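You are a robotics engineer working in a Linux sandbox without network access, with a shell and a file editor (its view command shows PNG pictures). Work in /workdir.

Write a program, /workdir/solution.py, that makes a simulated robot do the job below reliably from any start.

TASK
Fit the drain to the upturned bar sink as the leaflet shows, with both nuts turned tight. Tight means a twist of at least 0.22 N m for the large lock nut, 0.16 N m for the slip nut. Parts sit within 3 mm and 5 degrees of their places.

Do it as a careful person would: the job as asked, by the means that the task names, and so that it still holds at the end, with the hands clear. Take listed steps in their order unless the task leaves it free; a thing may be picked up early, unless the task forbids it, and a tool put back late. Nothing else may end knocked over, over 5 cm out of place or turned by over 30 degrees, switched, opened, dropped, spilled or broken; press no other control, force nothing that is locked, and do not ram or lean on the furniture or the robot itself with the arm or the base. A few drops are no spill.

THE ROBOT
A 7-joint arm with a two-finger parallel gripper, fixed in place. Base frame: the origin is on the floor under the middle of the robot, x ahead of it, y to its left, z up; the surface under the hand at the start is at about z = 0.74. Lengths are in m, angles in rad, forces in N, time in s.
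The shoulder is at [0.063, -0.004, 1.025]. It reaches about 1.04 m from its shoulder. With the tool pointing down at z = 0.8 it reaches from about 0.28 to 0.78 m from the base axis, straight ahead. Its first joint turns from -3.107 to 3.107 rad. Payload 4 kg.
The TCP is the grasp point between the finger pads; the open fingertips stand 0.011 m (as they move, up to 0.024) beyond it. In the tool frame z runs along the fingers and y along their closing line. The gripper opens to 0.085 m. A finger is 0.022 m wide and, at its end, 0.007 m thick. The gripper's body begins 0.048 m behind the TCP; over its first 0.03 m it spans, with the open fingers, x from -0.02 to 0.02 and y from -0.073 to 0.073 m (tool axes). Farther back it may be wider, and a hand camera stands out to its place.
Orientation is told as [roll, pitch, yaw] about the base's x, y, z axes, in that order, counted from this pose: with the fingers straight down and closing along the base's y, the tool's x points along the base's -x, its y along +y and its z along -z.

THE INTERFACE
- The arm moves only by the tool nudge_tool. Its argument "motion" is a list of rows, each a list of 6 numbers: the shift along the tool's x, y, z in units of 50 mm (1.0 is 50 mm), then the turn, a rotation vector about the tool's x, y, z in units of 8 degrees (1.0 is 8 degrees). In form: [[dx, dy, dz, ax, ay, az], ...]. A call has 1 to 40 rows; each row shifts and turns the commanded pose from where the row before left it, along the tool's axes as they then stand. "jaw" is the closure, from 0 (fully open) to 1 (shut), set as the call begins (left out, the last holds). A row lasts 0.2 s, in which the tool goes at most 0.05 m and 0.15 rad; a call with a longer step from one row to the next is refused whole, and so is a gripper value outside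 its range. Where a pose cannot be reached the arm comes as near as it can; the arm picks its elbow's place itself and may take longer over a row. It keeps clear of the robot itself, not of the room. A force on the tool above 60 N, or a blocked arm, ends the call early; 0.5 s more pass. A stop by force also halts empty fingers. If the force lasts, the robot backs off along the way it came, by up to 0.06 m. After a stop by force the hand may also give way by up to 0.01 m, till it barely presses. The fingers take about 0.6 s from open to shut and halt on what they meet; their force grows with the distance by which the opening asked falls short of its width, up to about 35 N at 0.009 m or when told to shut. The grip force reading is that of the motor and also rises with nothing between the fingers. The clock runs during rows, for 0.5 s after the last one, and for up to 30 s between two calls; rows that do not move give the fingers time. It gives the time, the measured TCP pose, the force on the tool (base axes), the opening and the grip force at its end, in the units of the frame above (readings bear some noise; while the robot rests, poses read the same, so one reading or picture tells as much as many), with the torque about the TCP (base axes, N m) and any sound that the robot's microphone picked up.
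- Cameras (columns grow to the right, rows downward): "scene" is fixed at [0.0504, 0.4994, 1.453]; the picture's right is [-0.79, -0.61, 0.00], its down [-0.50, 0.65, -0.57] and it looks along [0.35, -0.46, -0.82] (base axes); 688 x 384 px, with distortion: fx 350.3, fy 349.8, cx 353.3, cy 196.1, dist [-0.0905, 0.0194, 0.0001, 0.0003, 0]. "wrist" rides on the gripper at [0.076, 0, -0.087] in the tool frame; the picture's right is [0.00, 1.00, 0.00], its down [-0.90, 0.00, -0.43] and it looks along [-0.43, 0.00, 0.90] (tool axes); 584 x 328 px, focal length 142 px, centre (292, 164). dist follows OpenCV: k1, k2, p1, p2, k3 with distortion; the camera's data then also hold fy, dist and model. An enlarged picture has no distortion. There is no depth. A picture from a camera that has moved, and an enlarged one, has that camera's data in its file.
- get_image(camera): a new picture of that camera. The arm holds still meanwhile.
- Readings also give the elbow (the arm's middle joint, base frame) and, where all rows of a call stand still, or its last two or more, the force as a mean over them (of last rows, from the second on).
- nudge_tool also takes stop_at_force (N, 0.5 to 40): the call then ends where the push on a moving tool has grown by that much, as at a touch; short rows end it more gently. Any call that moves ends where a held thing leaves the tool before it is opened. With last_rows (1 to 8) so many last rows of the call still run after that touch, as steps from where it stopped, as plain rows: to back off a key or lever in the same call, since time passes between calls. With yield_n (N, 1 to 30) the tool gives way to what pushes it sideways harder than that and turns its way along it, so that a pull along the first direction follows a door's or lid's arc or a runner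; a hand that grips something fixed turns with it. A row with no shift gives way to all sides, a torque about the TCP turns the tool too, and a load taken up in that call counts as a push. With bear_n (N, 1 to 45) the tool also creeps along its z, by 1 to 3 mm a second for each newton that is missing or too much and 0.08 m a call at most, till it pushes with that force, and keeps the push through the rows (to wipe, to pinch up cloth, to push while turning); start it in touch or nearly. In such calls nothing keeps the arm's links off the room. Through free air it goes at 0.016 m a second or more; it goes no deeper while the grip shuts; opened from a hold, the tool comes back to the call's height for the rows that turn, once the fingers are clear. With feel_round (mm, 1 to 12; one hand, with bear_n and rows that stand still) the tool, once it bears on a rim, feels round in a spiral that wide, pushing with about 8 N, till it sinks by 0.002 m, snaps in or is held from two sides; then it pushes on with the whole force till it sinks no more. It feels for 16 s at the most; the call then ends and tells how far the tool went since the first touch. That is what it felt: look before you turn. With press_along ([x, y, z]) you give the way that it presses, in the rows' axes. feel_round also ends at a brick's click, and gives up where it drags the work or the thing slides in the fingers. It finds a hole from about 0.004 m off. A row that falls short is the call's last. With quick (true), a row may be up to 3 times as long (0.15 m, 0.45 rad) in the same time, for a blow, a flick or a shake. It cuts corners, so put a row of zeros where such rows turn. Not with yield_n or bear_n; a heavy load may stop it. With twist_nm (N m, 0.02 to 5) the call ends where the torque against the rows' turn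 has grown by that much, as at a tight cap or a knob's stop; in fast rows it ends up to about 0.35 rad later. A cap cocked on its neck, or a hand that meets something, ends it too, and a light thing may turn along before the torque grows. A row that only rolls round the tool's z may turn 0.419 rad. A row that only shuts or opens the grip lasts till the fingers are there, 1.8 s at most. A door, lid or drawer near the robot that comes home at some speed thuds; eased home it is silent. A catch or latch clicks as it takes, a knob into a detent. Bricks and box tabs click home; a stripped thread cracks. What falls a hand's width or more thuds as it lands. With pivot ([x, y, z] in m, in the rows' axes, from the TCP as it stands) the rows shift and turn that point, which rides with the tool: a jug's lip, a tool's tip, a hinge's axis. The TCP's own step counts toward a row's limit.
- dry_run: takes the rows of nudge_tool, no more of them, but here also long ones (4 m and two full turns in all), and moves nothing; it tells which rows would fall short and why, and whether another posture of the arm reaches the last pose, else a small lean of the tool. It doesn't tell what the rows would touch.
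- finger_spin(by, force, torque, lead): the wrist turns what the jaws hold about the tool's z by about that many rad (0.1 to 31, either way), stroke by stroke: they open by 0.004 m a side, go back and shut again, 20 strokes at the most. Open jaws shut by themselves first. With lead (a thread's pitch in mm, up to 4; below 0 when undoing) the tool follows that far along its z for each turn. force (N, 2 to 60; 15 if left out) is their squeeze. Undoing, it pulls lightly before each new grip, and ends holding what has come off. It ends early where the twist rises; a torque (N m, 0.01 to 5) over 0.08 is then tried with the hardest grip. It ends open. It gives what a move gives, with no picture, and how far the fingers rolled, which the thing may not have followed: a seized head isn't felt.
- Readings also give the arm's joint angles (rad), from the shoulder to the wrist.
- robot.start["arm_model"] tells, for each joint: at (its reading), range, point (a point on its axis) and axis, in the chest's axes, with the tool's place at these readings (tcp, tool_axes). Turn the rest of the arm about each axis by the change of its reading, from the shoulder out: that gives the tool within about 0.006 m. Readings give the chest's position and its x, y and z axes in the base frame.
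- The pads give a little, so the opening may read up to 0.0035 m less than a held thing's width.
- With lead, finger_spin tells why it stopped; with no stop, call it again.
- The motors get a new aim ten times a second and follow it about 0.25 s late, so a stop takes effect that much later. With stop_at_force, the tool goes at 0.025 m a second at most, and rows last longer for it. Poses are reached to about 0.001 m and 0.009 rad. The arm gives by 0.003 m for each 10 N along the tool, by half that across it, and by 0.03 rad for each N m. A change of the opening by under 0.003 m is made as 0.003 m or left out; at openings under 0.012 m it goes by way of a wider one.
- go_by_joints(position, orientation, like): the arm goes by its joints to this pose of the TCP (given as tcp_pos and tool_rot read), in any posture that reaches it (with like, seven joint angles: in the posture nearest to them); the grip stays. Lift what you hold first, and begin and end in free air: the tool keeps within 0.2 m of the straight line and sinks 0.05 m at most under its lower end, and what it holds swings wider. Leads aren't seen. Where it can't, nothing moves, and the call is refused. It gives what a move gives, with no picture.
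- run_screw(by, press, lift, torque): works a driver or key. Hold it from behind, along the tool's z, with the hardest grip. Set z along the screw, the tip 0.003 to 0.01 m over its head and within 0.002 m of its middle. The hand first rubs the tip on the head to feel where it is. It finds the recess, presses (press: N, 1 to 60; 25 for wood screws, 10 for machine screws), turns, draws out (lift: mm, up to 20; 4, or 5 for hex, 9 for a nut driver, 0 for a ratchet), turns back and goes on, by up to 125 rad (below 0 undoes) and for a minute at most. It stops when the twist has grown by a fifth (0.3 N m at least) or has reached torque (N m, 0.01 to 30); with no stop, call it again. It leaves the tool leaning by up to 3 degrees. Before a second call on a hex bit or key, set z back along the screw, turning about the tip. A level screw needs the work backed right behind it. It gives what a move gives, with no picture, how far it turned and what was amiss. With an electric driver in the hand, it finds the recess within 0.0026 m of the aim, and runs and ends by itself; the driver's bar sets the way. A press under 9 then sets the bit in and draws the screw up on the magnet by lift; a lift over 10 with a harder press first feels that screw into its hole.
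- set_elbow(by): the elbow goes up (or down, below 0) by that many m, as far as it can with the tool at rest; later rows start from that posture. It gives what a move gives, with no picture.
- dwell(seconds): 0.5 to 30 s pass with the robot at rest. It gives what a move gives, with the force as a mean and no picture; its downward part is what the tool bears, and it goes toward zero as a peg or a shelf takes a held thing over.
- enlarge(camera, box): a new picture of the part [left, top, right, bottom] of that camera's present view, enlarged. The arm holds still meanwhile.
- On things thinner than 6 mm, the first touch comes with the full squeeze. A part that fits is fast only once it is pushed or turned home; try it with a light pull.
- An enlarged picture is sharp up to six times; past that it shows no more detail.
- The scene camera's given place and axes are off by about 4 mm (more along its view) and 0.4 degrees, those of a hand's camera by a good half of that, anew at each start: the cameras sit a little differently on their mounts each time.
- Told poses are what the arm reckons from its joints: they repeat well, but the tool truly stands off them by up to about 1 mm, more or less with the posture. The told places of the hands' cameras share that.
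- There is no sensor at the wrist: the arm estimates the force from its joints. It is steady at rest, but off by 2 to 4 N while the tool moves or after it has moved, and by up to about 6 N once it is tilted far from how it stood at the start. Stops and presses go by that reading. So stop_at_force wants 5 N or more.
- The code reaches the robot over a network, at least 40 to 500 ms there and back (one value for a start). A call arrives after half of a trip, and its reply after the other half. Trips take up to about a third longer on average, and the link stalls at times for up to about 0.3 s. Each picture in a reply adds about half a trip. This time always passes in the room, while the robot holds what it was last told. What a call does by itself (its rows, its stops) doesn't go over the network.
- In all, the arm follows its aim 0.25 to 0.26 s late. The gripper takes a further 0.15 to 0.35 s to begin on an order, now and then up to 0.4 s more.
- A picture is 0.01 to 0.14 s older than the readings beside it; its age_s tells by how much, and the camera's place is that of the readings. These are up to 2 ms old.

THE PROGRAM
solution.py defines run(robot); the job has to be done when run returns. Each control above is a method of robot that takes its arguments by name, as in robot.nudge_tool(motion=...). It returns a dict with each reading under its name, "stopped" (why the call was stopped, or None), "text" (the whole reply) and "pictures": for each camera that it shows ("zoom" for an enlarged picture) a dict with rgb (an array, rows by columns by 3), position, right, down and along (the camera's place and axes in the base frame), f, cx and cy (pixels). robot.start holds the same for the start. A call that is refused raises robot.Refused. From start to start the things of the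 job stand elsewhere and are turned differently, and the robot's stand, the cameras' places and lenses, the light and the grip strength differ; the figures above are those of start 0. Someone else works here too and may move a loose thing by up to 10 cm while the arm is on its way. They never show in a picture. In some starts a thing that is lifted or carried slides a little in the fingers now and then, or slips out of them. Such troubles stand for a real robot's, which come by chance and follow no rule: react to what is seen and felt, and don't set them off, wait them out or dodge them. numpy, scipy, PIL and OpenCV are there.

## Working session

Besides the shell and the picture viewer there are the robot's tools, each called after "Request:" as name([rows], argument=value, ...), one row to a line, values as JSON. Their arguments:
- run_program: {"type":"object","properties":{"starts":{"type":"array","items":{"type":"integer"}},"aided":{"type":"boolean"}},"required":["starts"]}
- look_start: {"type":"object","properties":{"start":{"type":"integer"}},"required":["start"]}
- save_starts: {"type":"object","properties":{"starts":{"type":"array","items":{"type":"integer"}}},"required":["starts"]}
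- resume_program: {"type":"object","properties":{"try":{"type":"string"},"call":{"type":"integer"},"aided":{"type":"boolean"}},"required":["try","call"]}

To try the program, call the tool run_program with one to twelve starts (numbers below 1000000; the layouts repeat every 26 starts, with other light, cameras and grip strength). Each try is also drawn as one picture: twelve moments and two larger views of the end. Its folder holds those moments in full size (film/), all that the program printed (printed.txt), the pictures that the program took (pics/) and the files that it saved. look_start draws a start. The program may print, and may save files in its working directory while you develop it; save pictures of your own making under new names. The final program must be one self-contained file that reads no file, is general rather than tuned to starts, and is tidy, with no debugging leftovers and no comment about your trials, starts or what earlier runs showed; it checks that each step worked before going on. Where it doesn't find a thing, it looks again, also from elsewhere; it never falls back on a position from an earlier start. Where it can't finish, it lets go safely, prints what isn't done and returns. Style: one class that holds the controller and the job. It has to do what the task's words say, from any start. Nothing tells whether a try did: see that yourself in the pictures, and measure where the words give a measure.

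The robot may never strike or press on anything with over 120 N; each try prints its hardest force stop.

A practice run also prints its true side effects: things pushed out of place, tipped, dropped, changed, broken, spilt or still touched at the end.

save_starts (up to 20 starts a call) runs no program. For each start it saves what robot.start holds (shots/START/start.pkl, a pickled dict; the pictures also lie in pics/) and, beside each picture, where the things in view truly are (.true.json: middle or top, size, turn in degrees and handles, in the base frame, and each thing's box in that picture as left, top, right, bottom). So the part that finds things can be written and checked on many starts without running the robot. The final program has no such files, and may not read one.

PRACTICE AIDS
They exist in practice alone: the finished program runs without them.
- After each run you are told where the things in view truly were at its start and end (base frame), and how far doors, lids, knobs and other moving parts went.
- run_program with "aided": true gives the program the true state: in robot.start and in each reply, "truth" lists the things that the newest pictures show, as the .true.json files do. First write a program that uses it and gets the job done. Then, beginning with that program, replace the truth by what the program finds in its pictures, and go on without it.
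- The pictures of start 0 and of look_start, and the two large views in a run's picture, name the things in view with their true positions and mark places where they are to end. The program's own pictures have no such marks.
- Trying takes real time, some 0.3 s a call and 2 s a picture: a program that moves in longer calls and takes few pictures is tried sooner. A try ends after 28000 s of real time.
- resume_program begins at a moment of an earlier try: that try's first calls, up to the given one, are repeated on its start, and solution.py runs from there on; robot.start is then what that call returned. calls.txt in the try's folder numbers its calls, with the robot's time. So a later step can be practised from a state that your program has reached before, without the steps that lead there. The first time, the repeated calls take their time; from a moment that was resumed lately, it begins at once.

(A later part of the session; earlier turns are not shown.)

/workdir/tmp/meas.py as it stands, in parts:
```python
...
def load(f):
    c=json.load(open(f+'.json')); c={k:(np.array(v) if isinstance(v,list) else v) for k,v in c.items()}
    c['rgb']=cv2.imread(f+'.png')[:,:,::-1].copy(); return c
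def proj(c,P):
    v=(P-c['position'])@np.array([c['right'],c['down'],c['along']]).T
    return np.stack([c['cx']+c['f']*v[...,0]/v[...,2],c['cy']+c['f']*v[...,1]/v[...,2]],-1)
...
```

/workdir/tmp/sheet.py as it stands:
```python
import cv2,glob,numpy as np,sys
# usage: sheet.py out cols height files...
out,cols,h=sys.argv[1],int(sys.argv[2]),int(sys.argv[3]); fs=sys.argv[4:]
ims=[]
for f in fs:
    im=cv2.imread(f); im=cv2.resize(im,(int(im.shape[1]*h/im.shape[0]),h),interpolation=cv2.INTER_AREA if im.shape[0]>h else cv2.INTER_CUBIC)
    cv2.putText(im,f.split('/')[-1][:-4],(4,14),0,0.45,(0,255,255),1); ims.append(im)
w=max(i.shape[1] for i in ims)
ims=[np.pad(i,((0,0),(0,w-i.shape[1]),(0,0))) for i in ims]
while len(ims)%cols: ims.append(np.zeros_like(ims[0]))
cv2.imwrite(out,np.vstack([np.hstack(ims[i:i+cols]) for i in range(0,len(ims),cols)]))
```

```bash
cd /workdir && cat tmp/layouts.txt | head -250; ls runs; ls runs/018_start22 | head -80
```

```text
0 [0.3702, 0.2729, 1.1294] [0.05 0.5  1.45] (384, 688, 3) (328, 584, 3) 142.5 [0.0, 0.0001, 1.0248]
     collared washer [0.7, 0.213, 0.761] [0.037, 0.037, 0.014] -73.0 [0.754, 0.768]
     fiber ring [0.595, -0.165, 0.763] [0.059, 0.059, 0.002] 90.0 [0.762, 0.764]
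     flanged tailpiece [0.505, 0.265, 0.791] [0.037, 0.037, 0.075] 90.0 [0.754, 0.829]
     large lock nut [0.507, -0.129, 0.76] [0.058, 0.058, 0.012] 68.0 [0.754, 0.766]
     leaflet [0.323, 0.038, 0.873] [0.42, 0.193, 0.265] 90.0 [0.74, 1.005]
     rubber gasket [0.685, -0.165, 0.764] [0.059, 0.059, 0.004] 90.0 [0.762, 0.766]
     slip nut [0.672, 0.289, 0.761] [0.048, 0.048, 0.015] -45.0 [0.754, 0.769]
     upturned bar sink [0.595, 0.05, 0.822] [0.25, 0.25, 0.137] 90.0 [0.754, 0.891]
1 [0.2264, -0.2999, 1.1519] [ 0.4  -0.5   1.45] (384, 688, 3) (328, 584, 3) 142.5 [-0.0, 0.0001, 1.0248]
     collared washer [0.518, -0.525, 0.761] [0.037, 0.037, 0.014] 12.0 [0.754, 0.768]
     fiber ring [0.605, -0.035, 0.763] [0.059, 0.059, 0.002] -90.0 [0.762, 0.764]
     flanged tailpiece [0.748, -0.431, 0.791] [0.037, 0.037, 0.075] 14.0 [0.754, 0.829]
     large lock nut [0.723, -0.057, 0.76] [0.058, 0.058, 0.012] -29.0 [0.754, 0.766]
     rubber gasket [0.515, -0.035, 0.764] [0.059, 0.059, 0.004] -90.0 [0.762, 0.766]
     slip nut [0.622, -0.526, 0.761] [0.048, 0.048, 0.015] 36.0 [0.754, 0.769]
2 [0.4094, 0.0896, 1.1258] [0.05 0.65 1.45] (384, 688, 3) (328, 584, 3) 142.5 [0.0, 0.0, 1.0248]
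     collared washer [0.532, 0.374, 0.761] [0.037, 0.037, 0.014] -94.0 [0.754, 0.768]
     fiber ring [0.645, -0.115, 0.763] [0.059, 0.059, 0.002] 90.0 [0.762, 0.764]
     flanged tailpiece [0.555, 0.315, 0.791] [0.037, 0.037, 0.075] 90.0 [0.754, 0.829]
     large lock nut [0.53, -0.093, 0.76] [0.058, 0.058, 0.012] 131.0 [0.754, 0.766]
     leaflet [0.371, 0.078, 0.873] [0.42, 0.193, 0.265] 89.0 [0.74, 1.005]
     rubber gasket [0.735, -0.115, 0.764] [0.059, 0.059, 0.004] 90.0 [0.762, 0.766]
     sink drain board [0.645, 0.1, 0.752] [0.58, 0.29, 0.024] 90.0 [0.74, 0.764]
     slip nut [0.643, 0.271, 0.761] [0.048, 0.048, 0.015] 49.0 [0.754, 0.769]
     upturned bar sink [0.645, 0.1, 0.822] [0.25, 0.25, 0.137] 90.0 [0.754, 0.891]
3 [0.29, -0.3031, 1.1061] [ 0.4  -0.65  1.45] (384, 688, 3) (328, 584, 3) 142.5 [0.0001, -0.0, 1.0249]
     collared washer [0.575, -0.388, 0.761] [0.037, 0.037, 0.014] -54.0 [0.754, 0.768]
     fiber ring [0.655, 0.015, 0.763] [0.059, 0.059, 0.002] -90.0 [0.762, 0.764]
     flanged tailpiece [0.678, -0.375, 0.791] [0.037, 0.037, 0.075] 165.0 [0.754, 0.829]
     large lock nut [0.745, 0.015, 0.76] [0.058, 0.058, 0.012] -90.0 [0.754, 0.766]
     rubber gasket [0.565, 0.015, 0.764] [0.059, 0.059, 0.004] -90.0 [0.762, 0.766]
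     slip nut [0.618, -0.484, 0.761] [0.048, 0.048, 0.015] -24.0 [0.754, 0.769]
4 [0.2766, -0.2547, 1.1464] [ 0.22 -0.5   1.45] (384, 688, 3) (328, 584, 3) 142.5 [-0.0, 0.0, 1.0248]
     collared washer [0.484, -0.478, 0.761] [0.037, 0.037, 0.014] -28.0 [0.754, 0.768]
     fiber ring [0.605, -0.085, 0.763] [0.059, 0.059, 0.002] -90.0 [0.762, 0.764]
     flanged tailpiece [0.695, -0.515, 0.791] [0.037, 0.037, 0.075] -90.0 [0.754, 0.829]
     large lock nut [0.695, -0.085, 0.76] [0.058, 0.058, 0.012] -90.0 [0.754, 0.766]
     rubber gasket [0.515, -0.085, 0.764] [0.059, 0.059, 0.004] -90.0 [0.762, 0.766]
     slip nut [0.591, -0.488, 0.761] [0.048, 0.048, 0.015] -108.0 [0.754, 0.769]
5 [0.3524, -0.2952, 1.1591] [0.22 0.5  1.45] (384, 688, 3) (328, 584, 3) 142.5 [0.0, -0.0001, 1.0248]
     collared washer [0.577, 0.358, 0.761] [0.037, 0.037, 0.014] -99.0 [0.754, 0.768]
     fiber ring [0.645, -0.115, 0.763] [0.059, 0.059, 0.002] 90.0 [0.762, 0.764]
     flanged tailpiece [0.568, 0.272, 0.791] [0.037, 0.037, 0.075] 44.0 [0.754, 0.829]
     large lock nut [0.555, -0.115, 0.76] [0.058, 0.058, 0.012] 90.0 [0.754, 0.766]
     rubber gasket [0.735, -0.115, 0.764] [0.059, 0.059, 0.004] 90.0 [0.762, 0.766]
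     slip nut [0.672, 0.386, 0.761] [0.048, 0.048, 0.015] -85.0 [0.754, 0.769]
6 [0.3757, 0.0275, 1.1381] [ 0.05 -0.5   1.45] (384, 688, 3) (328, 584, 3) 142.5 [0.0001, 0.0001, 1.0246]
     collared washer [0.514, -0.469, 0.761] [0.037, 0.037, 0.014] 116.0 [0.754, 0.768]
     fiber ring [0.605, 0.015, 0.763] [0.059, 0.059, 0.002] -90.0 [0.762, 0.764]
     flanged tailpiece [0.73, -0.377, 0.791] [0.037, 0.037, 0.075] -114.0 [0.754, 0.829]
     large lock nut [0.695, 0.015, 0.76] [0.058, 0.058, 0.012] -90.0 [0.754, 0.766]
     rubber gasket [0.515, 0.015, 0.764] [0.059, 0.059, 0.004] -90.0 [0.762, 0.766]
     slip nut [0.596, -0.374, 0.761] [0.048, 0.048, 0.015] -164.0 [0.754, 0.769]
     upturned bar sink [0.605, -0.2, 0.822] [0.25, 0.25, 0.137] -90.0 [0.754, 0.891]
7 [0.3011, -0.3481, 1.0611] [ 0.4  -0.5   1.29] (384, 688, 3) (328, 584, 3) 142.5 [-0.0002, -0.0001, 1.0249]
     collared washer [0.505, -0.368, 0.761] [0.037, 0.037, 0.014] -153.0 [0.754, 0.768]
     fiber ring [0.605, 0.015, 0.763] [0.059, 0.059, 0.002] -90.0 [0.762, 0.764]
     flanged tailpiece [0.66, -0.42, 0.791] [0.037, 0.037, 0.075] -103.0 [0.754, 0.829]
     large lock nut [0.695, 0.015, 0.76] [0.058, 0.058, 0.012] -90.0 [0.754, 0.766]
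     rubber gasket [0.515, 0.015, 0.764] [0.059, 0.059, 0.004] -90.0 [0.762, 0.766]
     slip nut [0.589, -0.389, 0.761] [0.048, 0.048, 0.015] 158.0 [0.754, 0.769]
     upturned bar sink [0.605, -0.2, 0.822] [0.25, 0.25, 0.137] -90.0 [0.754, 0.891]
8 [0.4465, 0.107, 1.1083] [ 0.22 -0.5   1.45] (384, 688, 3) (328, 584, 3) 142.5 [0.0, 0.0001, 1.0247]
     collared washer [0.572, -0.436, 0.761] [0.037, 0.037, 0.014] -153.0 [0.754, 0.768]
     fiber ring [0.655, 0.015, 0.763] [0.059, 0.059, 0.002] -90.0 [0.762, 0.764]
     flanged tailpiece [0.785, -0.378, 0.791] [0.037, 0.037, 0.075] 139.0 [0.754, 0.829]
     large lock nut [0.777, -0.016, 0.76] [0.058, 0.058, 0.012] -35.0 [0.754, 0.766]
     rubber gasket [0.565, 0.015, 0.764] [0.059, 0.059, 0.004] -90.0 [0.762, 0.766]
     slip nut [0.655, -0.415, 0.761] [0.048, 0.048, 0.015] -90.0 [0.754, 0.769]
9 [0.4176, -0.1927, 1.123] [ 0.05 -0.5   1.45] (384, 688, 3) (328, 584, 3) 142.5 [-0.0, -0.0001, 1.0249]
     collared washer [0.496, -0.316, 0.761] [0.037, 0.037, 0.014] -52.0 [0.754, 0.768]
     fiber ring [0.605, 0.065, 0.763] [0.059, 0.059, 0.002] -90.0 [0.762, 0.764]
     flanged tailpiece [0.732, -0.36, 0.791] [0.037, 0.037, 0.075] -115.0 [0.754, 0.829]
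     large lock nut [0.74, 0.049, 0.76] [0.058, 0.058, 0.012] 1.0 [0.754, 0.766]
     rubber gasket [0.515, 0.065, 0.764] [0.059, 0.059, 0.004] -90.0 [0.762, 0.766]
     sink drain board [0.605, -0.15, 0.752] [0.58, 0.29, 0.024] -90.0 [0.74, 0.764]
     slip nut [0.652, -0.373, 0.761] [0.048, 0.048, 0.015] 2.0 [0.754, 0.769]
     upturned bar sink [0.605, -0.15, 0.822] [0.25, 0.25, 0.137] -90.0 [0.754, 0.891]
10 [0.3339, 0.1719, 1.1484] [0.22 0.5  1.45] (384, 688, 3) (328, 584, 3) 142.5 [0.0001, -0.0001, 1.0247]
     collared washer [0.552, 0.472, 0.761] [0.037, 0.037, 0.014] 107.0 [0.754, 0.768]
     fiber ring [0.645, -0.015, 0.763] [0.059, 0.059, 0.002] 90.0 [0.762, 0.764]
     flanged tailpiece [0.555, 0.415, 0.791] [0.037, 0.037, 0.075] 90.0 [0.754, 0.829]
     large lock nut [0.569, 0.017, 0.76] [0.058, 0.058, 0.012] -176.0 [0.754, 0.766]
     leaflet [0.368, 0.212, 0.873] [0.42, 0.193, 0.265] 90.0 [0.74, 1.005]
     rubber gasket [0.735, -0.015, 0.764] [0.059, 0.059, 0.004] 90.0 [0.762, 0.766]
     slip nut [0.712, 0.413, 0.761] [0.048, 0.048, 0.015] 84.0 [0.754, 0.769]
     upturned bar sink [0.645, 0.2, 0.822] [0.25, 0.25, 0.137] 90.0 [0.754, 0.891]
11 [0.3746, -0.0392, 1.1603] [ 0.05 -0.5   1.45] (384, 688, 3) (328, 584, 3) 142.5 [-0.0002, -0.0, 1.0247]
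     collared washer [0.691, -0.405, 0.761] [0.037, 0.037, 0.014] 73.0 [0.754, 0.768]
     fiber ring [0.605, 0.065, 0.763] [0.059, 0.059, 0.002] -90.0 [0.762, 0.764]
     flanged tailpiece [0.694, -0.323, 0.791] [0.037, 0.037, 0.075] 60.0 [0.754, 0.829]
     large lock nut [0.695, 0.065, 0.76] [0.058, 0.058, 0.012] -90.0 [0.754, 0.766]
     rubber gasket [0.515, 0.065, 0.764] [0.059, 0.059, 0.004] -90.0 [0.762, 0.766]
     slip nut [0.591, -0.408, 0.761] [0.048, 0.048, 0.015] 115.0 [0.754, 0.769]
     upturned bar sink [0.605, -0.15, 0.822] [0.25, 0.25, 0.137] -90.0 [0.754, 0.891]
12 [0.4458, -0.3109, 1.0625] [ 0.05 -0.5   1.45] (384, 688, 3) (328, 584, 3) 142.5 [0.0001, 0.0, 1.0247]
     collared washer [0.515, -0.465, 0.761] [0.037, 0.037, 0.014] -90.0 [0.754, 0.768]
     fiber ring [0.605, -0.035, 0.763] [0.059, 0.059, 0.002] -90.0 [0.762, 0.764]
     flanged tailpiece [0.663, -0.443, 0.791] [0.037, 0.037, 0.075] 44.0 [0.754, 0.829]
     large lock nut [0.695, -0.035, 0.76] [0.058, 0.058, 0.012] -90.0 [0.754, 0.766]
     rubber gasket [0.515, -0.035, 0.764] [0.059, 0.059, 0.004] -90.0 [0.762, 0.766]
     sink drain board [0.605, -0.25, 0.752] [0.58, 0.29, 0.024] -90.0 [0.74, 0.764]
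     slip nut [0.595, -0.525, 0.761] [0.048, 0.048, 0.015] 71.0 [0.754, 0.769]
     upturned bar sink [0.605, -0.25, 0.822] [0.25, 0.25, 0.137] -90.0 [0.754, 0.891]
13 [0.4565, -0.0567, 1.1268] [ 0.22 -0.5   1.45] (384, 688, 3) (328, 584, 3) 142.5 [0.0002, -0.0001, 1.0249]
     collared washer [0.521, -0.481, 0.761] [0.037, 0.037, 0.014] -135.0 [0.754, 0.768]
     fiber ring [0.605, -0.035, 0.763] [0.059, 0.059, 0.002] -90.0 [0.762, 0.764]
     flanged tailpiece [0.746, -0.408, 0.791] [0.037, 0.037, 0.075] 179.0 [0.754, 0.829]
     large lock nut [0.69, -0.057, 0.76] [0.058, 0.058, 0.012] -23.0 [0.754, 0.766]
     rubber gasket [0.515, -0.035, 0.764] [0.059, 0.059, 0.004] -90.0 [0.762, 0.766]
     slip nut [0.585, -0.49, 0.761] [0.048, 0.048, 0.015] 2.0 [0.754, 0.769]
     upturned bar sink [0.605, -0.25, 0.822] [0.25, 0.25, 0.137] -90.0 [0.754, 0.891]
14 [0.2591, -0.273, 1.1618] [ 0.4  -0.5   1.45] (384, 688, 3) (328, 584, 3) 142.5 [0.0, -0.0002, 1.025]
     collared washer [0.602, -0.462, 0.761] [0.037, 0.037, 0.014] 92.0 [0.754, 0.768]
     fiber ring [0.605, -0.085, 0.763] [0.059, 0.059, 0.002] -90.0 [0.762, 0.764]
     flanged tailpiece [0.68, -0.472, 0.791] [0.037, 0.037, 0.075] -167.0 [0.754, 0.829]
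     large lock nut [0.726, -0.116, 0.76] [0.058, 0.058, 0.012] -109.0 [0.754, 0.766]
     rubber gasket [0.515, -0.085, 0.764] [0.059, 0.059, 0.004] -90.0 [0.762, 0.766]
     slip nut [0.631, -0.6, 0.757] [0.048, 0.048, 0.015] 145.0 [0.735, 0.779]
15 [0.3708, 0.0646, 1.1347] [ 0.05 -0.5   1.29] (384, 688, 3) (328, 584, 3) 142.5 [-0.0, 0.0001, 1.0245]
     collared washer [0.591, -0.362, 0.761] [0.037, 0.037, 0.014] 84.0 [0.754, 0.768]
     fiber ring [0.655, 0.015, 0.763] [0.059, 0.059, 0.002] -90.0 [0.762, 0.764]
     flanged tailpiece [0.745, -0.415, 0.791] [0.037, 0.037, 0.075] -90.0 [0.754, 0.829]
     large lock nut [0.745, 0.015, 0.76] [0.058, 0.058, 0.012] -90.0 [0.754, 0.766]
     rubber gasket [0.565, 0.015, 0.764] [0.059, 0.059, 0.004] -90.0 [0.762, 0.766]
     slip nut [0.596, -0.487, 0.761] [0.048, 0.048, 0.015] 54.0 [0.754, 0.769]
16 [0.4472, -0.1068, 1.1441] [ 0.22 -0.5   1.45] (384, 688, 3) (328, 584, 3) 142.5 [-0.0, -0.0001, 1.0247]
     collared washer [0.687, -0.282, 0.761] [0.037, 0.037, 0.014] -180.0 [0.754, 0.768]
     fiber ring [0.304, -0.608, 0.763] [0.059, 0.059, 0.002] 45.0 [0.762, 0.764]
     flanged tailpiece [0.529, -0.274, 0.791] [0.037, 0.037, 0.075] 138.0 [0.754, 0.829]
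     large lock nut [0.235, -0.51, 0.76] [0.058, 0.058, 0.012] 131.0 [0.754, 0.766]
     leaflet [0.272, -0.247, 0.873] [0.42, 0.193, 0.265] 45.0 [0.74, 1.005]
     rubber gasket [0.368, -0.672, 0.764] [0.059, 0.059, 0.004] 45.0 [0.762, 0.766]
     slip nut [0.592, -0.316, 0.761] [0.048, 0.048, 0.015] 148.0 [0.754, 0.769]
17 [0.4255, 0.1735, 1.1063] [ 0.22 -0.5   1.45] (384, 688, 3) (328, 584, 3) 142.5 [0.0, -0.0001, 1.0249]
     collared washer [0.569, -0.342, 0.761] [0.037, 0.037, 0.014] -63.0 [0.754, 0.768]
     fiber ring [0.655, 0.065, 0.763] [0.059, 0.059, 0.002] -90.0 [0.762, 0.764]
     flanged tailpiece [0.791, -0.32, 0.791] [0.037, 0.037, 0.075] 173.0 [0.754, 0.829]
     large lock nut [0.745, 0.065, 0.76] [0.058, 0.058, 0.012] -90.0 [0.754, 0.766]
     rubber gasket [0.565, 0.065, 0.764] [0.059, 0.059, 0.004] -90.0 [0.762, 0.766]
     slip nut [0.58, -0.413, 0.761] [0.048, 0.048, 0.015] -34.0 [0.754, 0.769]
18 [0.3647, -0.2801, 1.1486] [0.22 0.5  1.45] (384, 688, 3) (328, 584, 3) 142.5 [0.0001, -0.0002, 1.0247]
     collared washer [0.673, 0.321, 0.761] [0.037, 0.037, 0.014] -83.0 [0.754, 0.768]
     fiber ring [0.645, -0.115, 0.763] [0.059, 0.059, 0.002] 90.0 [0.762, 0.764]
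     flanged tailpiece [0.562, 0.282, 0.791] [0.037, 0.037, 0.075] -91.0 [0.754, 0.829]
     large lock nut [0.555, -0.115, 0.76] [0.058, 0.058, 0.012] 90.0 [0.754, 0.766]
     leaflet [0.375, 0.026, 0.873] [0.42, 0.193, 0.265] 91.0 [0.74, 1.005]
     rubber gasket [0.735, -0.115, 0.764] [0.059, 0.059, 0.004] 90.0 [0.762, 0.766]
     slip nut [0.535, 0.388, 0.761] [0.048, 0.048, 0.015] 38.0 [0.754, 0.769]
19 [0.4603, -0.0042, 1.0596] [ 0.4  -0.5   1.45] (384, 688, 3) (328, 584, 3) 142.5 [-0.0, 0.0001, 1.0248]
     collared washer [0.648, -0.329, 0.761] [0.037, 0.037, 0.014] 180.0 [0.754, 0.768]
     fiber ring [0.605, 0.165, 0.763] [0.059, 0.059, 0.002] -90.0 [0.762, 0.764]
     flanged tailpiece [0.628, -0.245, 0.791] [0.037, 0.037, 0.075] 32.0 [0.754, 0.829]
     large lock nut [0.728, 0.167, 0.76] [0.058, 0.058, 0.012] 63.0 [0.754, 0.766]
     rubber gasket [0.515, 0.165, 0.764] [0.059, 0.059, 0.004] -90.0 [0.762, 0.766]
     sink drain board [0.605, -0.05, 0.752] [0.58, 0.29, 0.024] -90.0 [0.74, 0.764]
     slip nut [0.52, -0.336, 0.761] [0.048, 0.048, 0.015] -107.0 [0.754, 0.769]
     upturned bar sink [0.605, -0.05, 0.822] [0.25, 0.25, 0.137] -90.0 [0.754, 0.891]
20 [0.3508, 0.1359, 1.1471] [ 0.22 -0.5   1.29] (384, 688, 3) (328, 584, 3) 142.5 [0.0, -0.0002, 1.0249]
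     collared washer [0.517, -0.485, 0.761] [0.037, 0.037, 0.014] 120.0 [0.754, 0.768]
     fiber ring [0.605, 0.015, 0.763] [0.059, 0.059, 0.002] -90.0 [0.762, 0.764]
     flanged tailpiece [0.725, -0.417, 0.791] [0.037, 0.037, 0.075] -111.0 [0.754, 0.829]
     large lock nut [0.72, 0.014, 0.76] [0.058, 0.058, 0.012] -139.0 [0.754, 0.766]
     rubber gasket [0.515, 0.015, 0.764] [0.059, 0.059, 0.004] -90.0 [0.762, 0.766]
     slip nut [0.634, -0.438, 0.761] [0.048, 0.048, 0.015] 149.0 [0.754, 0.769]
21 [0.4504, -0.303, 1.0588] [ 0.22 -0.5   1.29] (384, 688, 3) (328, 584, 3) 142.5 [0.0, -0.0001, 1.0248]
     collared washer [0.525, -0.328, 0.761] [0.037, 0.037, 0.014] -123.0 [0.754, 0.768]
     fiber ring [0.605, 0.065, 0.763] [0.059, 0.059, 0.002] -90.0 [0.762, 0.764]
     flanged tailpiece [0.695, -0.365, 0.791] [0.037, 0.037, 0.075] -90.0 [0.754, 0.829]
     large lock nut [0.697, 0.027, 0.76] [0.058, 0.058, 0.012] 23.0 [0.754, 0.766]
     rubber gasket [0.515, 0.065, 0.764] [0.059, 0.059, 0.004] -90.0 [0.762, 0.766]
     sink drain board [0.605, -0.15, 0.752] [0.58, 0.29, 0.024] -90.0 [0.74, 0.764]
     slip nut [0.59, -0.408, 0.761] [0.048, 0.048, 0.015] 83.0 [0.754, 0.769]
     upturned bar sink [0.605, -0.15, 0.822] [0.25, 0.25, 0.137] -90.0 [0.754, 0.891]
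22 [0.3756, -0.0124, 1.1534] [ 0.22 -0.5   1.29] (384, 688, 3) (328, 584, 3) 142.5 [-0.0001, -0.0, 1.0247]
     collared washer [0.511, -0.482, 0.761] [0.037, 0.037, 0.014] 100.0 [0.754, 0.768]
     fiber ring [0.605, 0.015, 0.763] [0.059, 0.059, 0.002] -90.0 [0.762, 0.764]
     flanged tailpiece [0.732, -0.399, 0.791] [0.037, 0.037, 0.075] 75.0 [0.754, 0.829]
     large lock nut [0.695, 0.015, 0.76] [0.058, 0.058, 0.012] -90.0 [0.754, 0.766]
     rubber gasket [0.515, 0.015, 0.764] [0.059, 0.059, 0.004] -90.0 [0.762, 0.766]
     slip nut [0.601, -0.455, 0.761] [0.048, 0.048, 0.015] 26.0 [0.754, 0.769]
     upturned bar sink [0.605, -0.2, 0.822] [0.25, 0.25, 0.137] -90.0 [0.754, 0.891]
23 [0.35, 0.1378, 1.1536] [ 0.22 -0.5   1.29] (384, 688, 3) (328, 584, 3) 142.5 [0.0, -0.0001, 1.0249]
     collared washer [0.485, -0.469, 0.761] [0.037, 0.037, 0.014] 107.0 [0.754, 0.768]
     fiber ring [0.605, -0.085, 0.763] [0.059, 0.059, 0.002] -90.0 [0.762, 0.764]
     flanged tailpiece [0.618, -0.47, 0.791] [0.037, 0.037, 0.075] 151.0 [0.754, 0.829]
     large lock nut [0.695, -0.085, 0.76] [0.058, 0.058, 0.012] -90.0 [0.754, 0.766]
     rubber gasket [0.515, -0.085, 0.764] [0.059, 0.059, 0.004] -90.0 [0.762, 0.766]
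     slip nut [0.604, -0.553, 0.761] [0.048, 0.048, 0.015] -164.0 [0.754, 0.769]
24 [0.3757, 0.0211, 1.1263] [ 0.05 -0.5   1.45] (384, 688, 3) (328, 584, 3) 142.5 [0.0, 0.0, 1.0248]
     collared washer [0.528, -0.425, 0.761] [0.037, 0.037, 0.014] 87.0 [0.754, 0.768]
     fiber ring [0.605, 0.015, 0.763] [0.059, 0.059, 0.002] -90.0 [0.762, 0.764]
     flanged tailpiece [0.72, -0.362, 0.791] [0.037, 0.037, 0.075] -117.0 [0.754, 0.829]
     large lock nut [0.682, 0.001, 0.76] [0.058, 0.058, 0.012] -172.0 [0.754, 0.766]
     rubber gasket [0.515, 0.015, 0.764] [0.059, 0.059, 0.004] -90.0 [0.762, 0.766]
     slip nut [0.616, -0.483, 0.761] [0.048, 0.048, 0.015] -77.0 [0.754, 0.769]
     upturned bar sink [0.605, -0.2, 0.822] [0.25, 0.25, 0.137] -90.0 [0.754, 0.891]
25 [0.4587, -0.0347, 1.1088] [0.22 0.5  1.45] (384, 688, 3) (328, 584, 3) 142.5 [0.0, -0.0, 1.0247]
     collared washer [0.519, -0.114, 0.761] [0.037, 0.037, 0.014] 3.0 [0.754, 0.768]
     fiber ring [0.605, 0.265, 0.763] [0.059, 0.059, 0.002] -90.0 [0.762, 0.764]
     flanged tailpiece [0.663, -0.118, 0.791] [0.037, 0.037, 0.075] -92.0 [0.754, 0.829]
     large lock nut [0.708, 0.237, 0.76] [0.058, 0.058, 0.012] 102.0 [0.754, 0.766]
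     rubber gasket [0.515, 0.265, 0.764] [0.059, 0.059, 0.004] -90.0 [0.762, 0.766]
     sink drain board [0.605, 0.05, 0.752] [0.58, 0.29, 0.024] -90.0 [0.74, 0.764]
     slip nut [0.59, -0.187, 0.761] [0.048, 0.048, 0.015] 35.0 [0.754, 0.769]
     upturned bar sink [0.605, 0.05, 0.822] [0.25, 0.25, 0.137] -90.0 [0.754, 0.891]
002_start1
004_start22
005_start22
006_start22
007_start22
007_start24
008_start22
008_start24
009_start22
010_start22
011_start22
012_start22
013_start22
014_start22
015_start22
016_start22
017_start22
018_start22
calls.txt
d_01_drain.pkl
d_02_drain.pkl
d_03_drain.pkl
d_04_drain.pkl
d_05_drain.pkl
d_06_drain.pkl
d_07_drain.pkl
d_08_drain.pkl
d_09_drain.pkl
d_10_drain.pkl
d_11_gasket.pkl
d_12_gasket.pkl
d_13_gasket.pkl
d_14_gasket.pkl
d_15_ring.pkl
d_16_ring.pkl
d_17_ring.pkl
d_18_ring.pkl
d_19_lock.pkl
d_20_lock.pkl
d_21_lock.pkl
d_22_lock.pkl
d_23_washer.pkl
d_24_washer.pkl
d_25_washer.pkl
d_26_washer.pkl
d_27_slip.pkl
d_28_slip.pkl
d_29_slip.pkl
d_30_slip.pkl
d_31_tailpiece.pkl
d_32_tailpiece.pkl
d_33_tailpiece.pkl
film
film.png
pics
printed.txt
solution.py
```

```bash
cd /workdir && cut -c1-220 runs/018_start22/printed.txt | head -60; ls runs/018_start22/pics | head -60; python3 tmp/sheet.py tmp/s1.png 4 260 $(ls runs/018_start22/pics/*zoom.png | sed -n 4,19p); python3 tmp/sheet.py tmp/s2.png 4 260 $(ls runs/018_start22/pics/*zoom.png | sed -n 20,36p); python3 tmp/sheet.py tmp/s0.png 3 400 $(ls runs/018_start22/pics/*zoom.png | sed -n 1,3p)
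```

```text
[-0.471, 0.473, 0.089, 1.065, -0.04, 1.606, 0.195] [ 0.5003 -0.2501  1.1002]
[-0.312, 0.674, 0.08, 1.23, -0.056, 1.241, 0.044] [-0.0001  0.0004 -0.    ]
[-0.552, 0.77, -0.36, 1.096, 0.26, 1.314, 1.772] [-0.0003  0.0001  0.0005]
[-0.312, 0.674, 0.086, 1.232, -0.061, 1.239, 0.045] [-0.0003 -0.0001  0.0004]
[-0.073, 0.771, 0.531, 1.117, -0.374, 1.344, -1.689] [-0.0003  0.0003  0.0002]
[-0.424, 0.693, 0.316, 1.326, -0.747, 1.248, -1.295] [-0.0001  0.0003  0.0005]
[-0.155, 0.705, 0.328, 1.197, -0.22, 1.272, -0.876] [-0.0005  0.0004 -0.0003]
[-0.34, 0.412, 0.021, 1.887, -0.033, 0.339, 0.031] [-0.0003 -0.0001  0.0013]
[-0.515, 0.714, -0.257, 1.182, 0.173, 1.265, 0.915] [-0.0009 -0.0001  0.0007]
[-0.25, 0.698, -0.255, 1.319, 0.717, 1.218, 1.323] [-0.0006 -0.      0.0001]
[-0.878, 0.806, -0.546, 1.21, -0.021, 1.187, 1.541] [-0.0008 -0.0006  0.0001]
SHORT 0.3476606730360855 time: 137.2
tcp_pos: [0.6215, -0.1598, 0.9494]
tool_rot: [-0.002, 0.002, 0.338]
force: [0.0, 1.3, -0.6]
moment: [-0.21, 0.14, 0.04]
grip_width: 0.0852
finger_force: 0.0
joint angles: [-0.686, 1.384, -2.014, 1.075, 1.613, 2.051, 3.06]
elbow: [0.3701, -0.272, 1.1088]
out of reach, approached as far as the arm can: row 8 (row 8: joint 6, 7 at its end (1 is at the shoulder); short by 0.009 m and 0.052 rad)
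joints allow a turn about the tool's z of: [6.109, 0.0]
chest position: [-0.0001, -0.0, 1.0247]
chest axes: [[1.0, 0.0, 0.0], [0.0, 1.0, 0.0], [0.0, 0.0, 1.0]]
SHORT 0.36350930953684624 time: 138.1
tcp_pos: [0.6206, -0.1608, 0.9496]
tool_rot: [0.0, 0.0, 0.338]
force: [1.0, 3.0, 0.2]
moment: [-0.42, 0.3, 0.03]
grip_width: 0.0852
finger_force: 0.0
joint angles: [-0.691, 1.382, -2.012, 1.079, 1.609, 2.047, 3.058]
elbow: [0.3682, -0.274, 1.1089]
out of reach, approached as far as the arm can: row 1 (row 1: joint 6, 7 at its end (1 is at the shoulder); short by 0.023 m and 0.122 rad)
joints allow a turn about the tool's z of: [6.109, 0.0]
chest position: [-0.0001, -0.0, 1.0247]
chest axes: [[1.0, 0.0, 0.0], [0.0, 1.0, 0.0], [0.0, 0.0, 1.0]]
SHORT 0.34439978304179525 time: 140.3
tcp_pos: [0.6193, -0.1611, 0.9492]
tool_rot: [-0.008, -0.002, 0.347]
force: [0.5, 1.1, 3.0]
moment: [-0.18, 0.23, 0.25]
grip_width: 0.0852
finger_force: 0.1
joint angles: [-0.696, 1.382, -2.011, 1.096, 1.609, 2.046, 3.06]
elbow: [0.3668, -0.2749, 1.109]
out of reach, approached as far as the arm can: row 1 (row 1: joint 6, 7 at its end (1 is at the shoulder); short by 0.022 m and 0.122 rad)
joints allow a turn about the tool's z of: [6.109, 0.0]
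chest position: [-0.0001, -0.0, 1.0247]
chest axes: [[1.0, 0.0, 0.0], [0.0, 1.0, 0.0], [0.0, 0.0, 1.0]]
SHORT 0.36197152352709083 time: 141.2
tcp_pos: [0.618, -0.1616, 0.9481]
tool_rot: [-0.008, -0.002, 0.347]
force: [3.1, 1.2, 2.1]
moment: [-0.17, 0.65, 0.23]
grip_width: 0.0852
finger_force: 0.0
joint angles: [-0.7, 1.384, -2.011, 1.103, 1.607, 2.044, 3.056]
elbow: [0.3658, -0.2769, 1.108]
out of reach, approached as far as the arm can: row 1 (row 1: joint 6, 7 at its end (1 is at the shoulder); short by 0.023 m and 0.122 rad)
000_scene.json
000_scene.png
000_wrist.json
000_wrist.png
005_zoom.json
005_zoom.png
007_zoom.json
007_zoom.png
010_zoom.json
010_zoom.png
014_zoom.json
014_zoom.png
017_zoom.json
017_zoom.png
019_zoom.json
019_zoom.png
022_zoom.json
022_zoom.png
024_zoom.json
024_zoom.png
026_zoom.json
026_zoom.png
029_zoom.json
029_zoom.png
031_zoom.json
031_zoom.png
034_zoom.json
034_zoom.png
036_zoom.json
036_zoom.png
041_zoom.json
041_zoom.png
046_zoom.json
046_zoom.png
051_zoom.json
051_zoom.png
056_zoom.json
056_zoom.png
061_zoom.json
061_zoom.png
066_zoom.json
066_zoom.png
071_zoom.json
071_zoom.png
076_zoom.json
076_zoom.png
081_zoom.json
081_zoom.png
086_zoom.json
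086_zoom.png
091_zoom.json
091_zoom.png
095_zoom.json
095_zoom.png
100_zoom.json
100_zoom.png
105_zoom.json
105_zoom.png
109_zoom.json
109_zoom.png
```

View /workdir/start0/pics/000_scene.png

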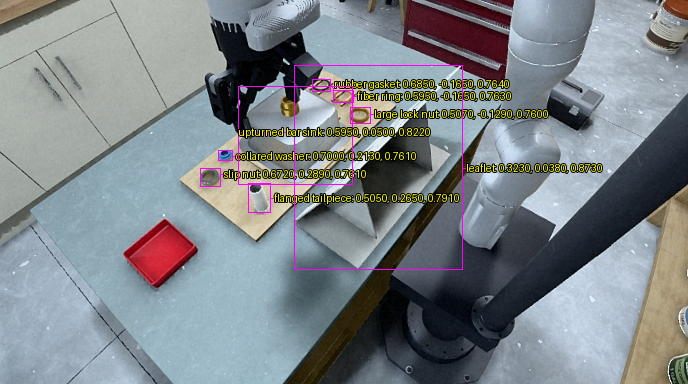

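View /workdir/tmp/s0.png

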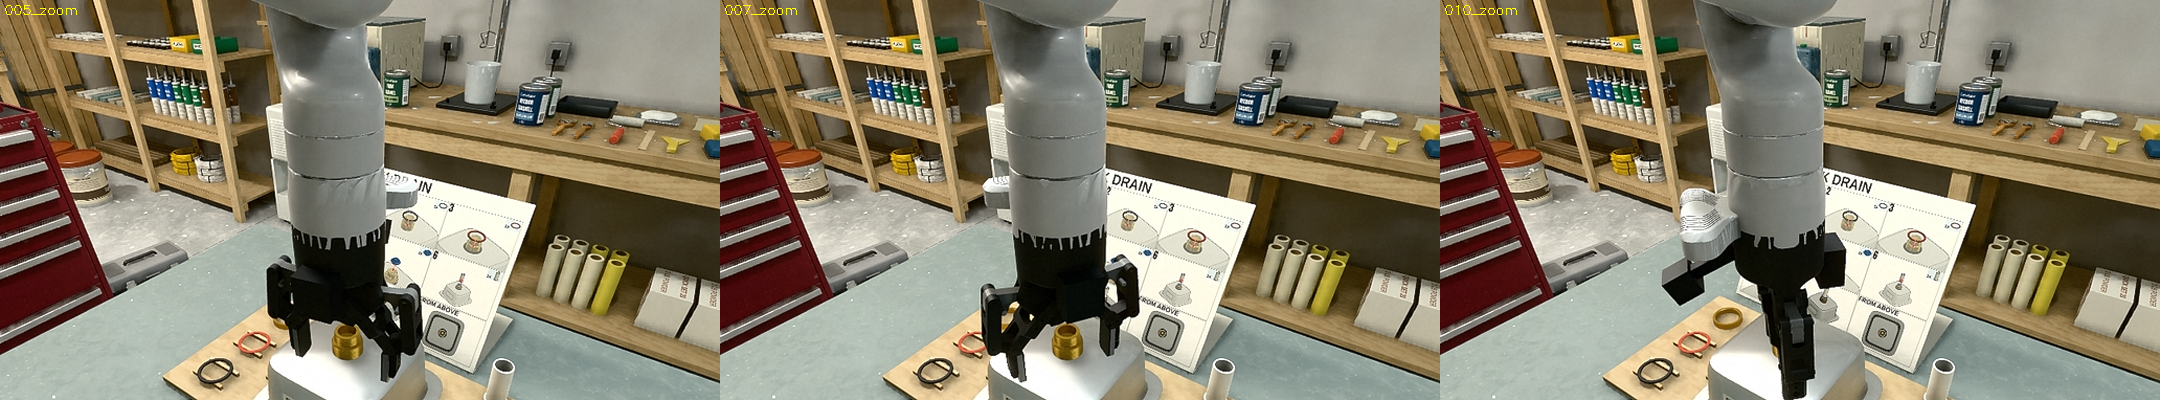

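View /workdir/tmp/s1.png

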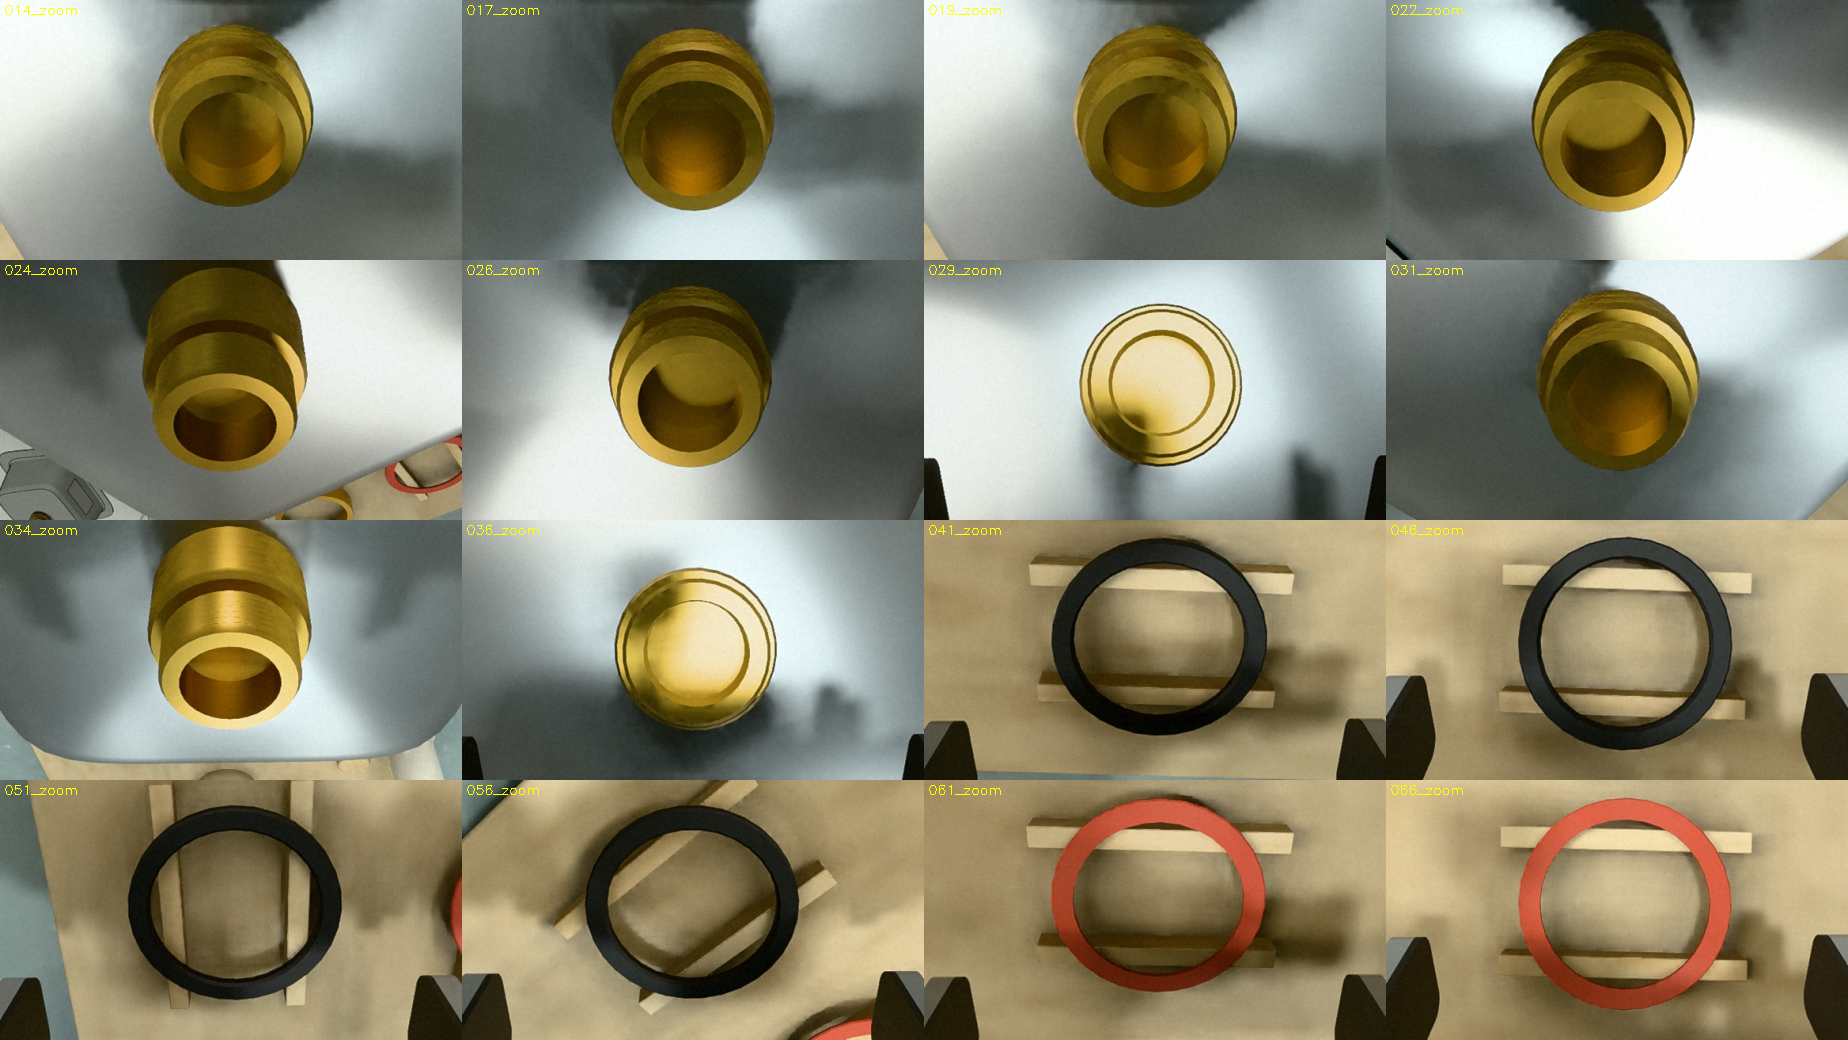

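View /workdir/tmp/s2.png

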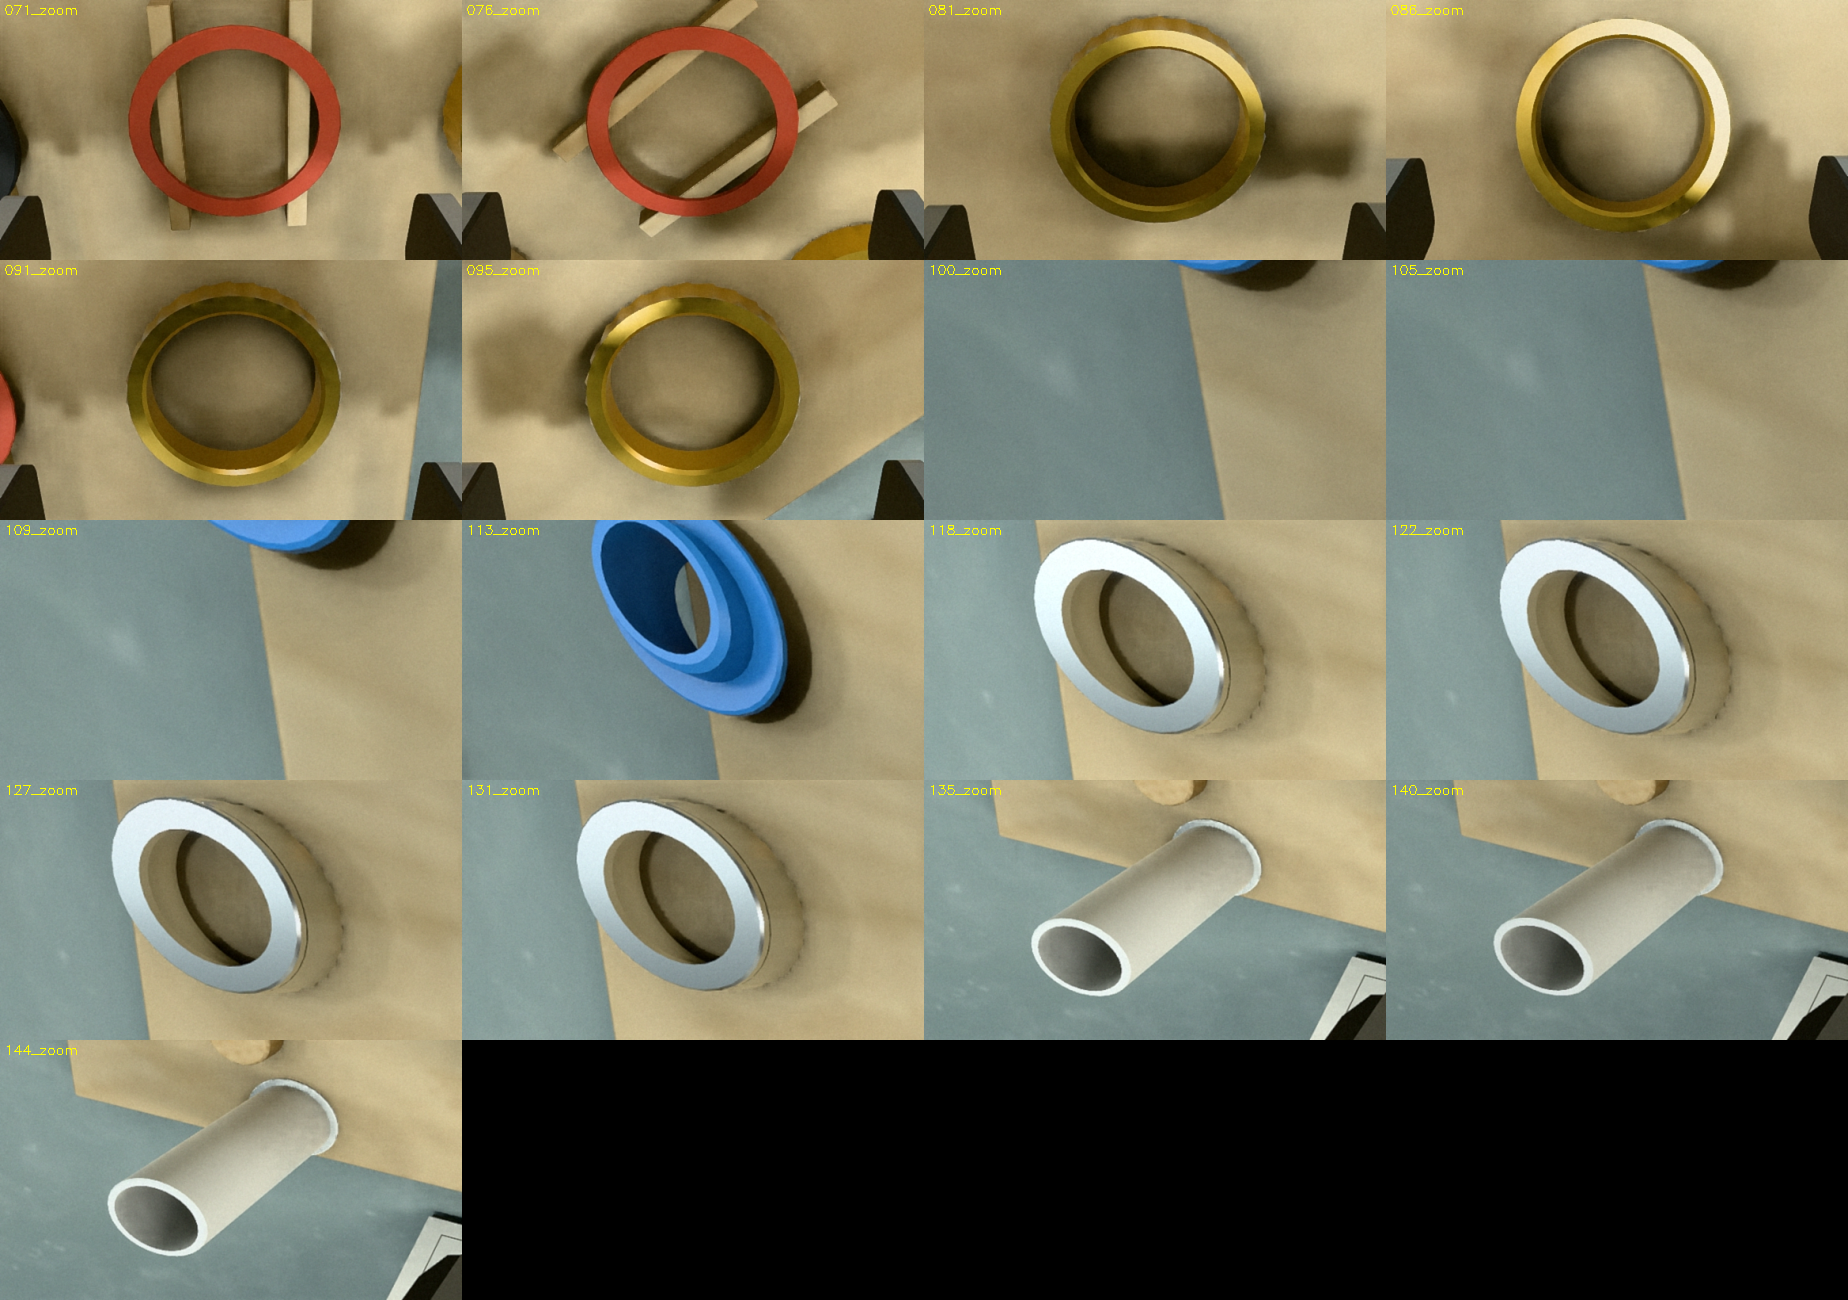

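```bash
cd /workdir && cat > tmp/hand.py <<'E'
import sys; sys.path.insert(0,'tmp')
from meas import *
from scipy.spatial.transform import Rotation as Rot
def turn(v): return Rot.from_rotvec(v).as_matrix()
def attitude(h,l=0.): return turn([0,0,h])@turn([0,-l,0])@np.diag([1.,-1,-1])
outs=[]
for f,h,plane in (('010',2.4,'x'),('005',0.2,'y'),('007',1.0,'y')):
    c=load('runs/018_start22/pics/%s_zoom'%f); R=attitude(h); p=np.array([0.47,-0.3,1.0])
    print(R.T@(c['position']-p))
    im=cv2.resize(c['rgb'][:,:,::-1],None,fx=3,fy=3,interpolation=cv2.INTER_CUBIC)
    im=np.clip((im/255.)**0.6*255,0,255).astype(np.uint8).copy()
    for a in np.arange(-0.1,0.121,0.02):
        for z in np.arange(-0.2,0.03,0.02):
            q=[a,0,z] if plane=='x' else [0,a,z]
            u=proj(c,p+R@q)*3+1; cv2.circle(im,tuple(map(int,u)),2,(0,0,255) if abs(a)<1e-6 or abs(z)<1e-6 else (0,255,0),-1)
    outs.append(im[250:1152,550:1400])
cv2.imwrite('tmp/hand.png',np.hstack(outs[:2]))
E
python3 tmp/hand.py
```

```text
[ 0.04907116 -0.31536173 -0.2933    ]
[-0.28384726  0.14591688 -0.2933    ]
[-0.30243265 -0.10195829 -0.2933    ]
```

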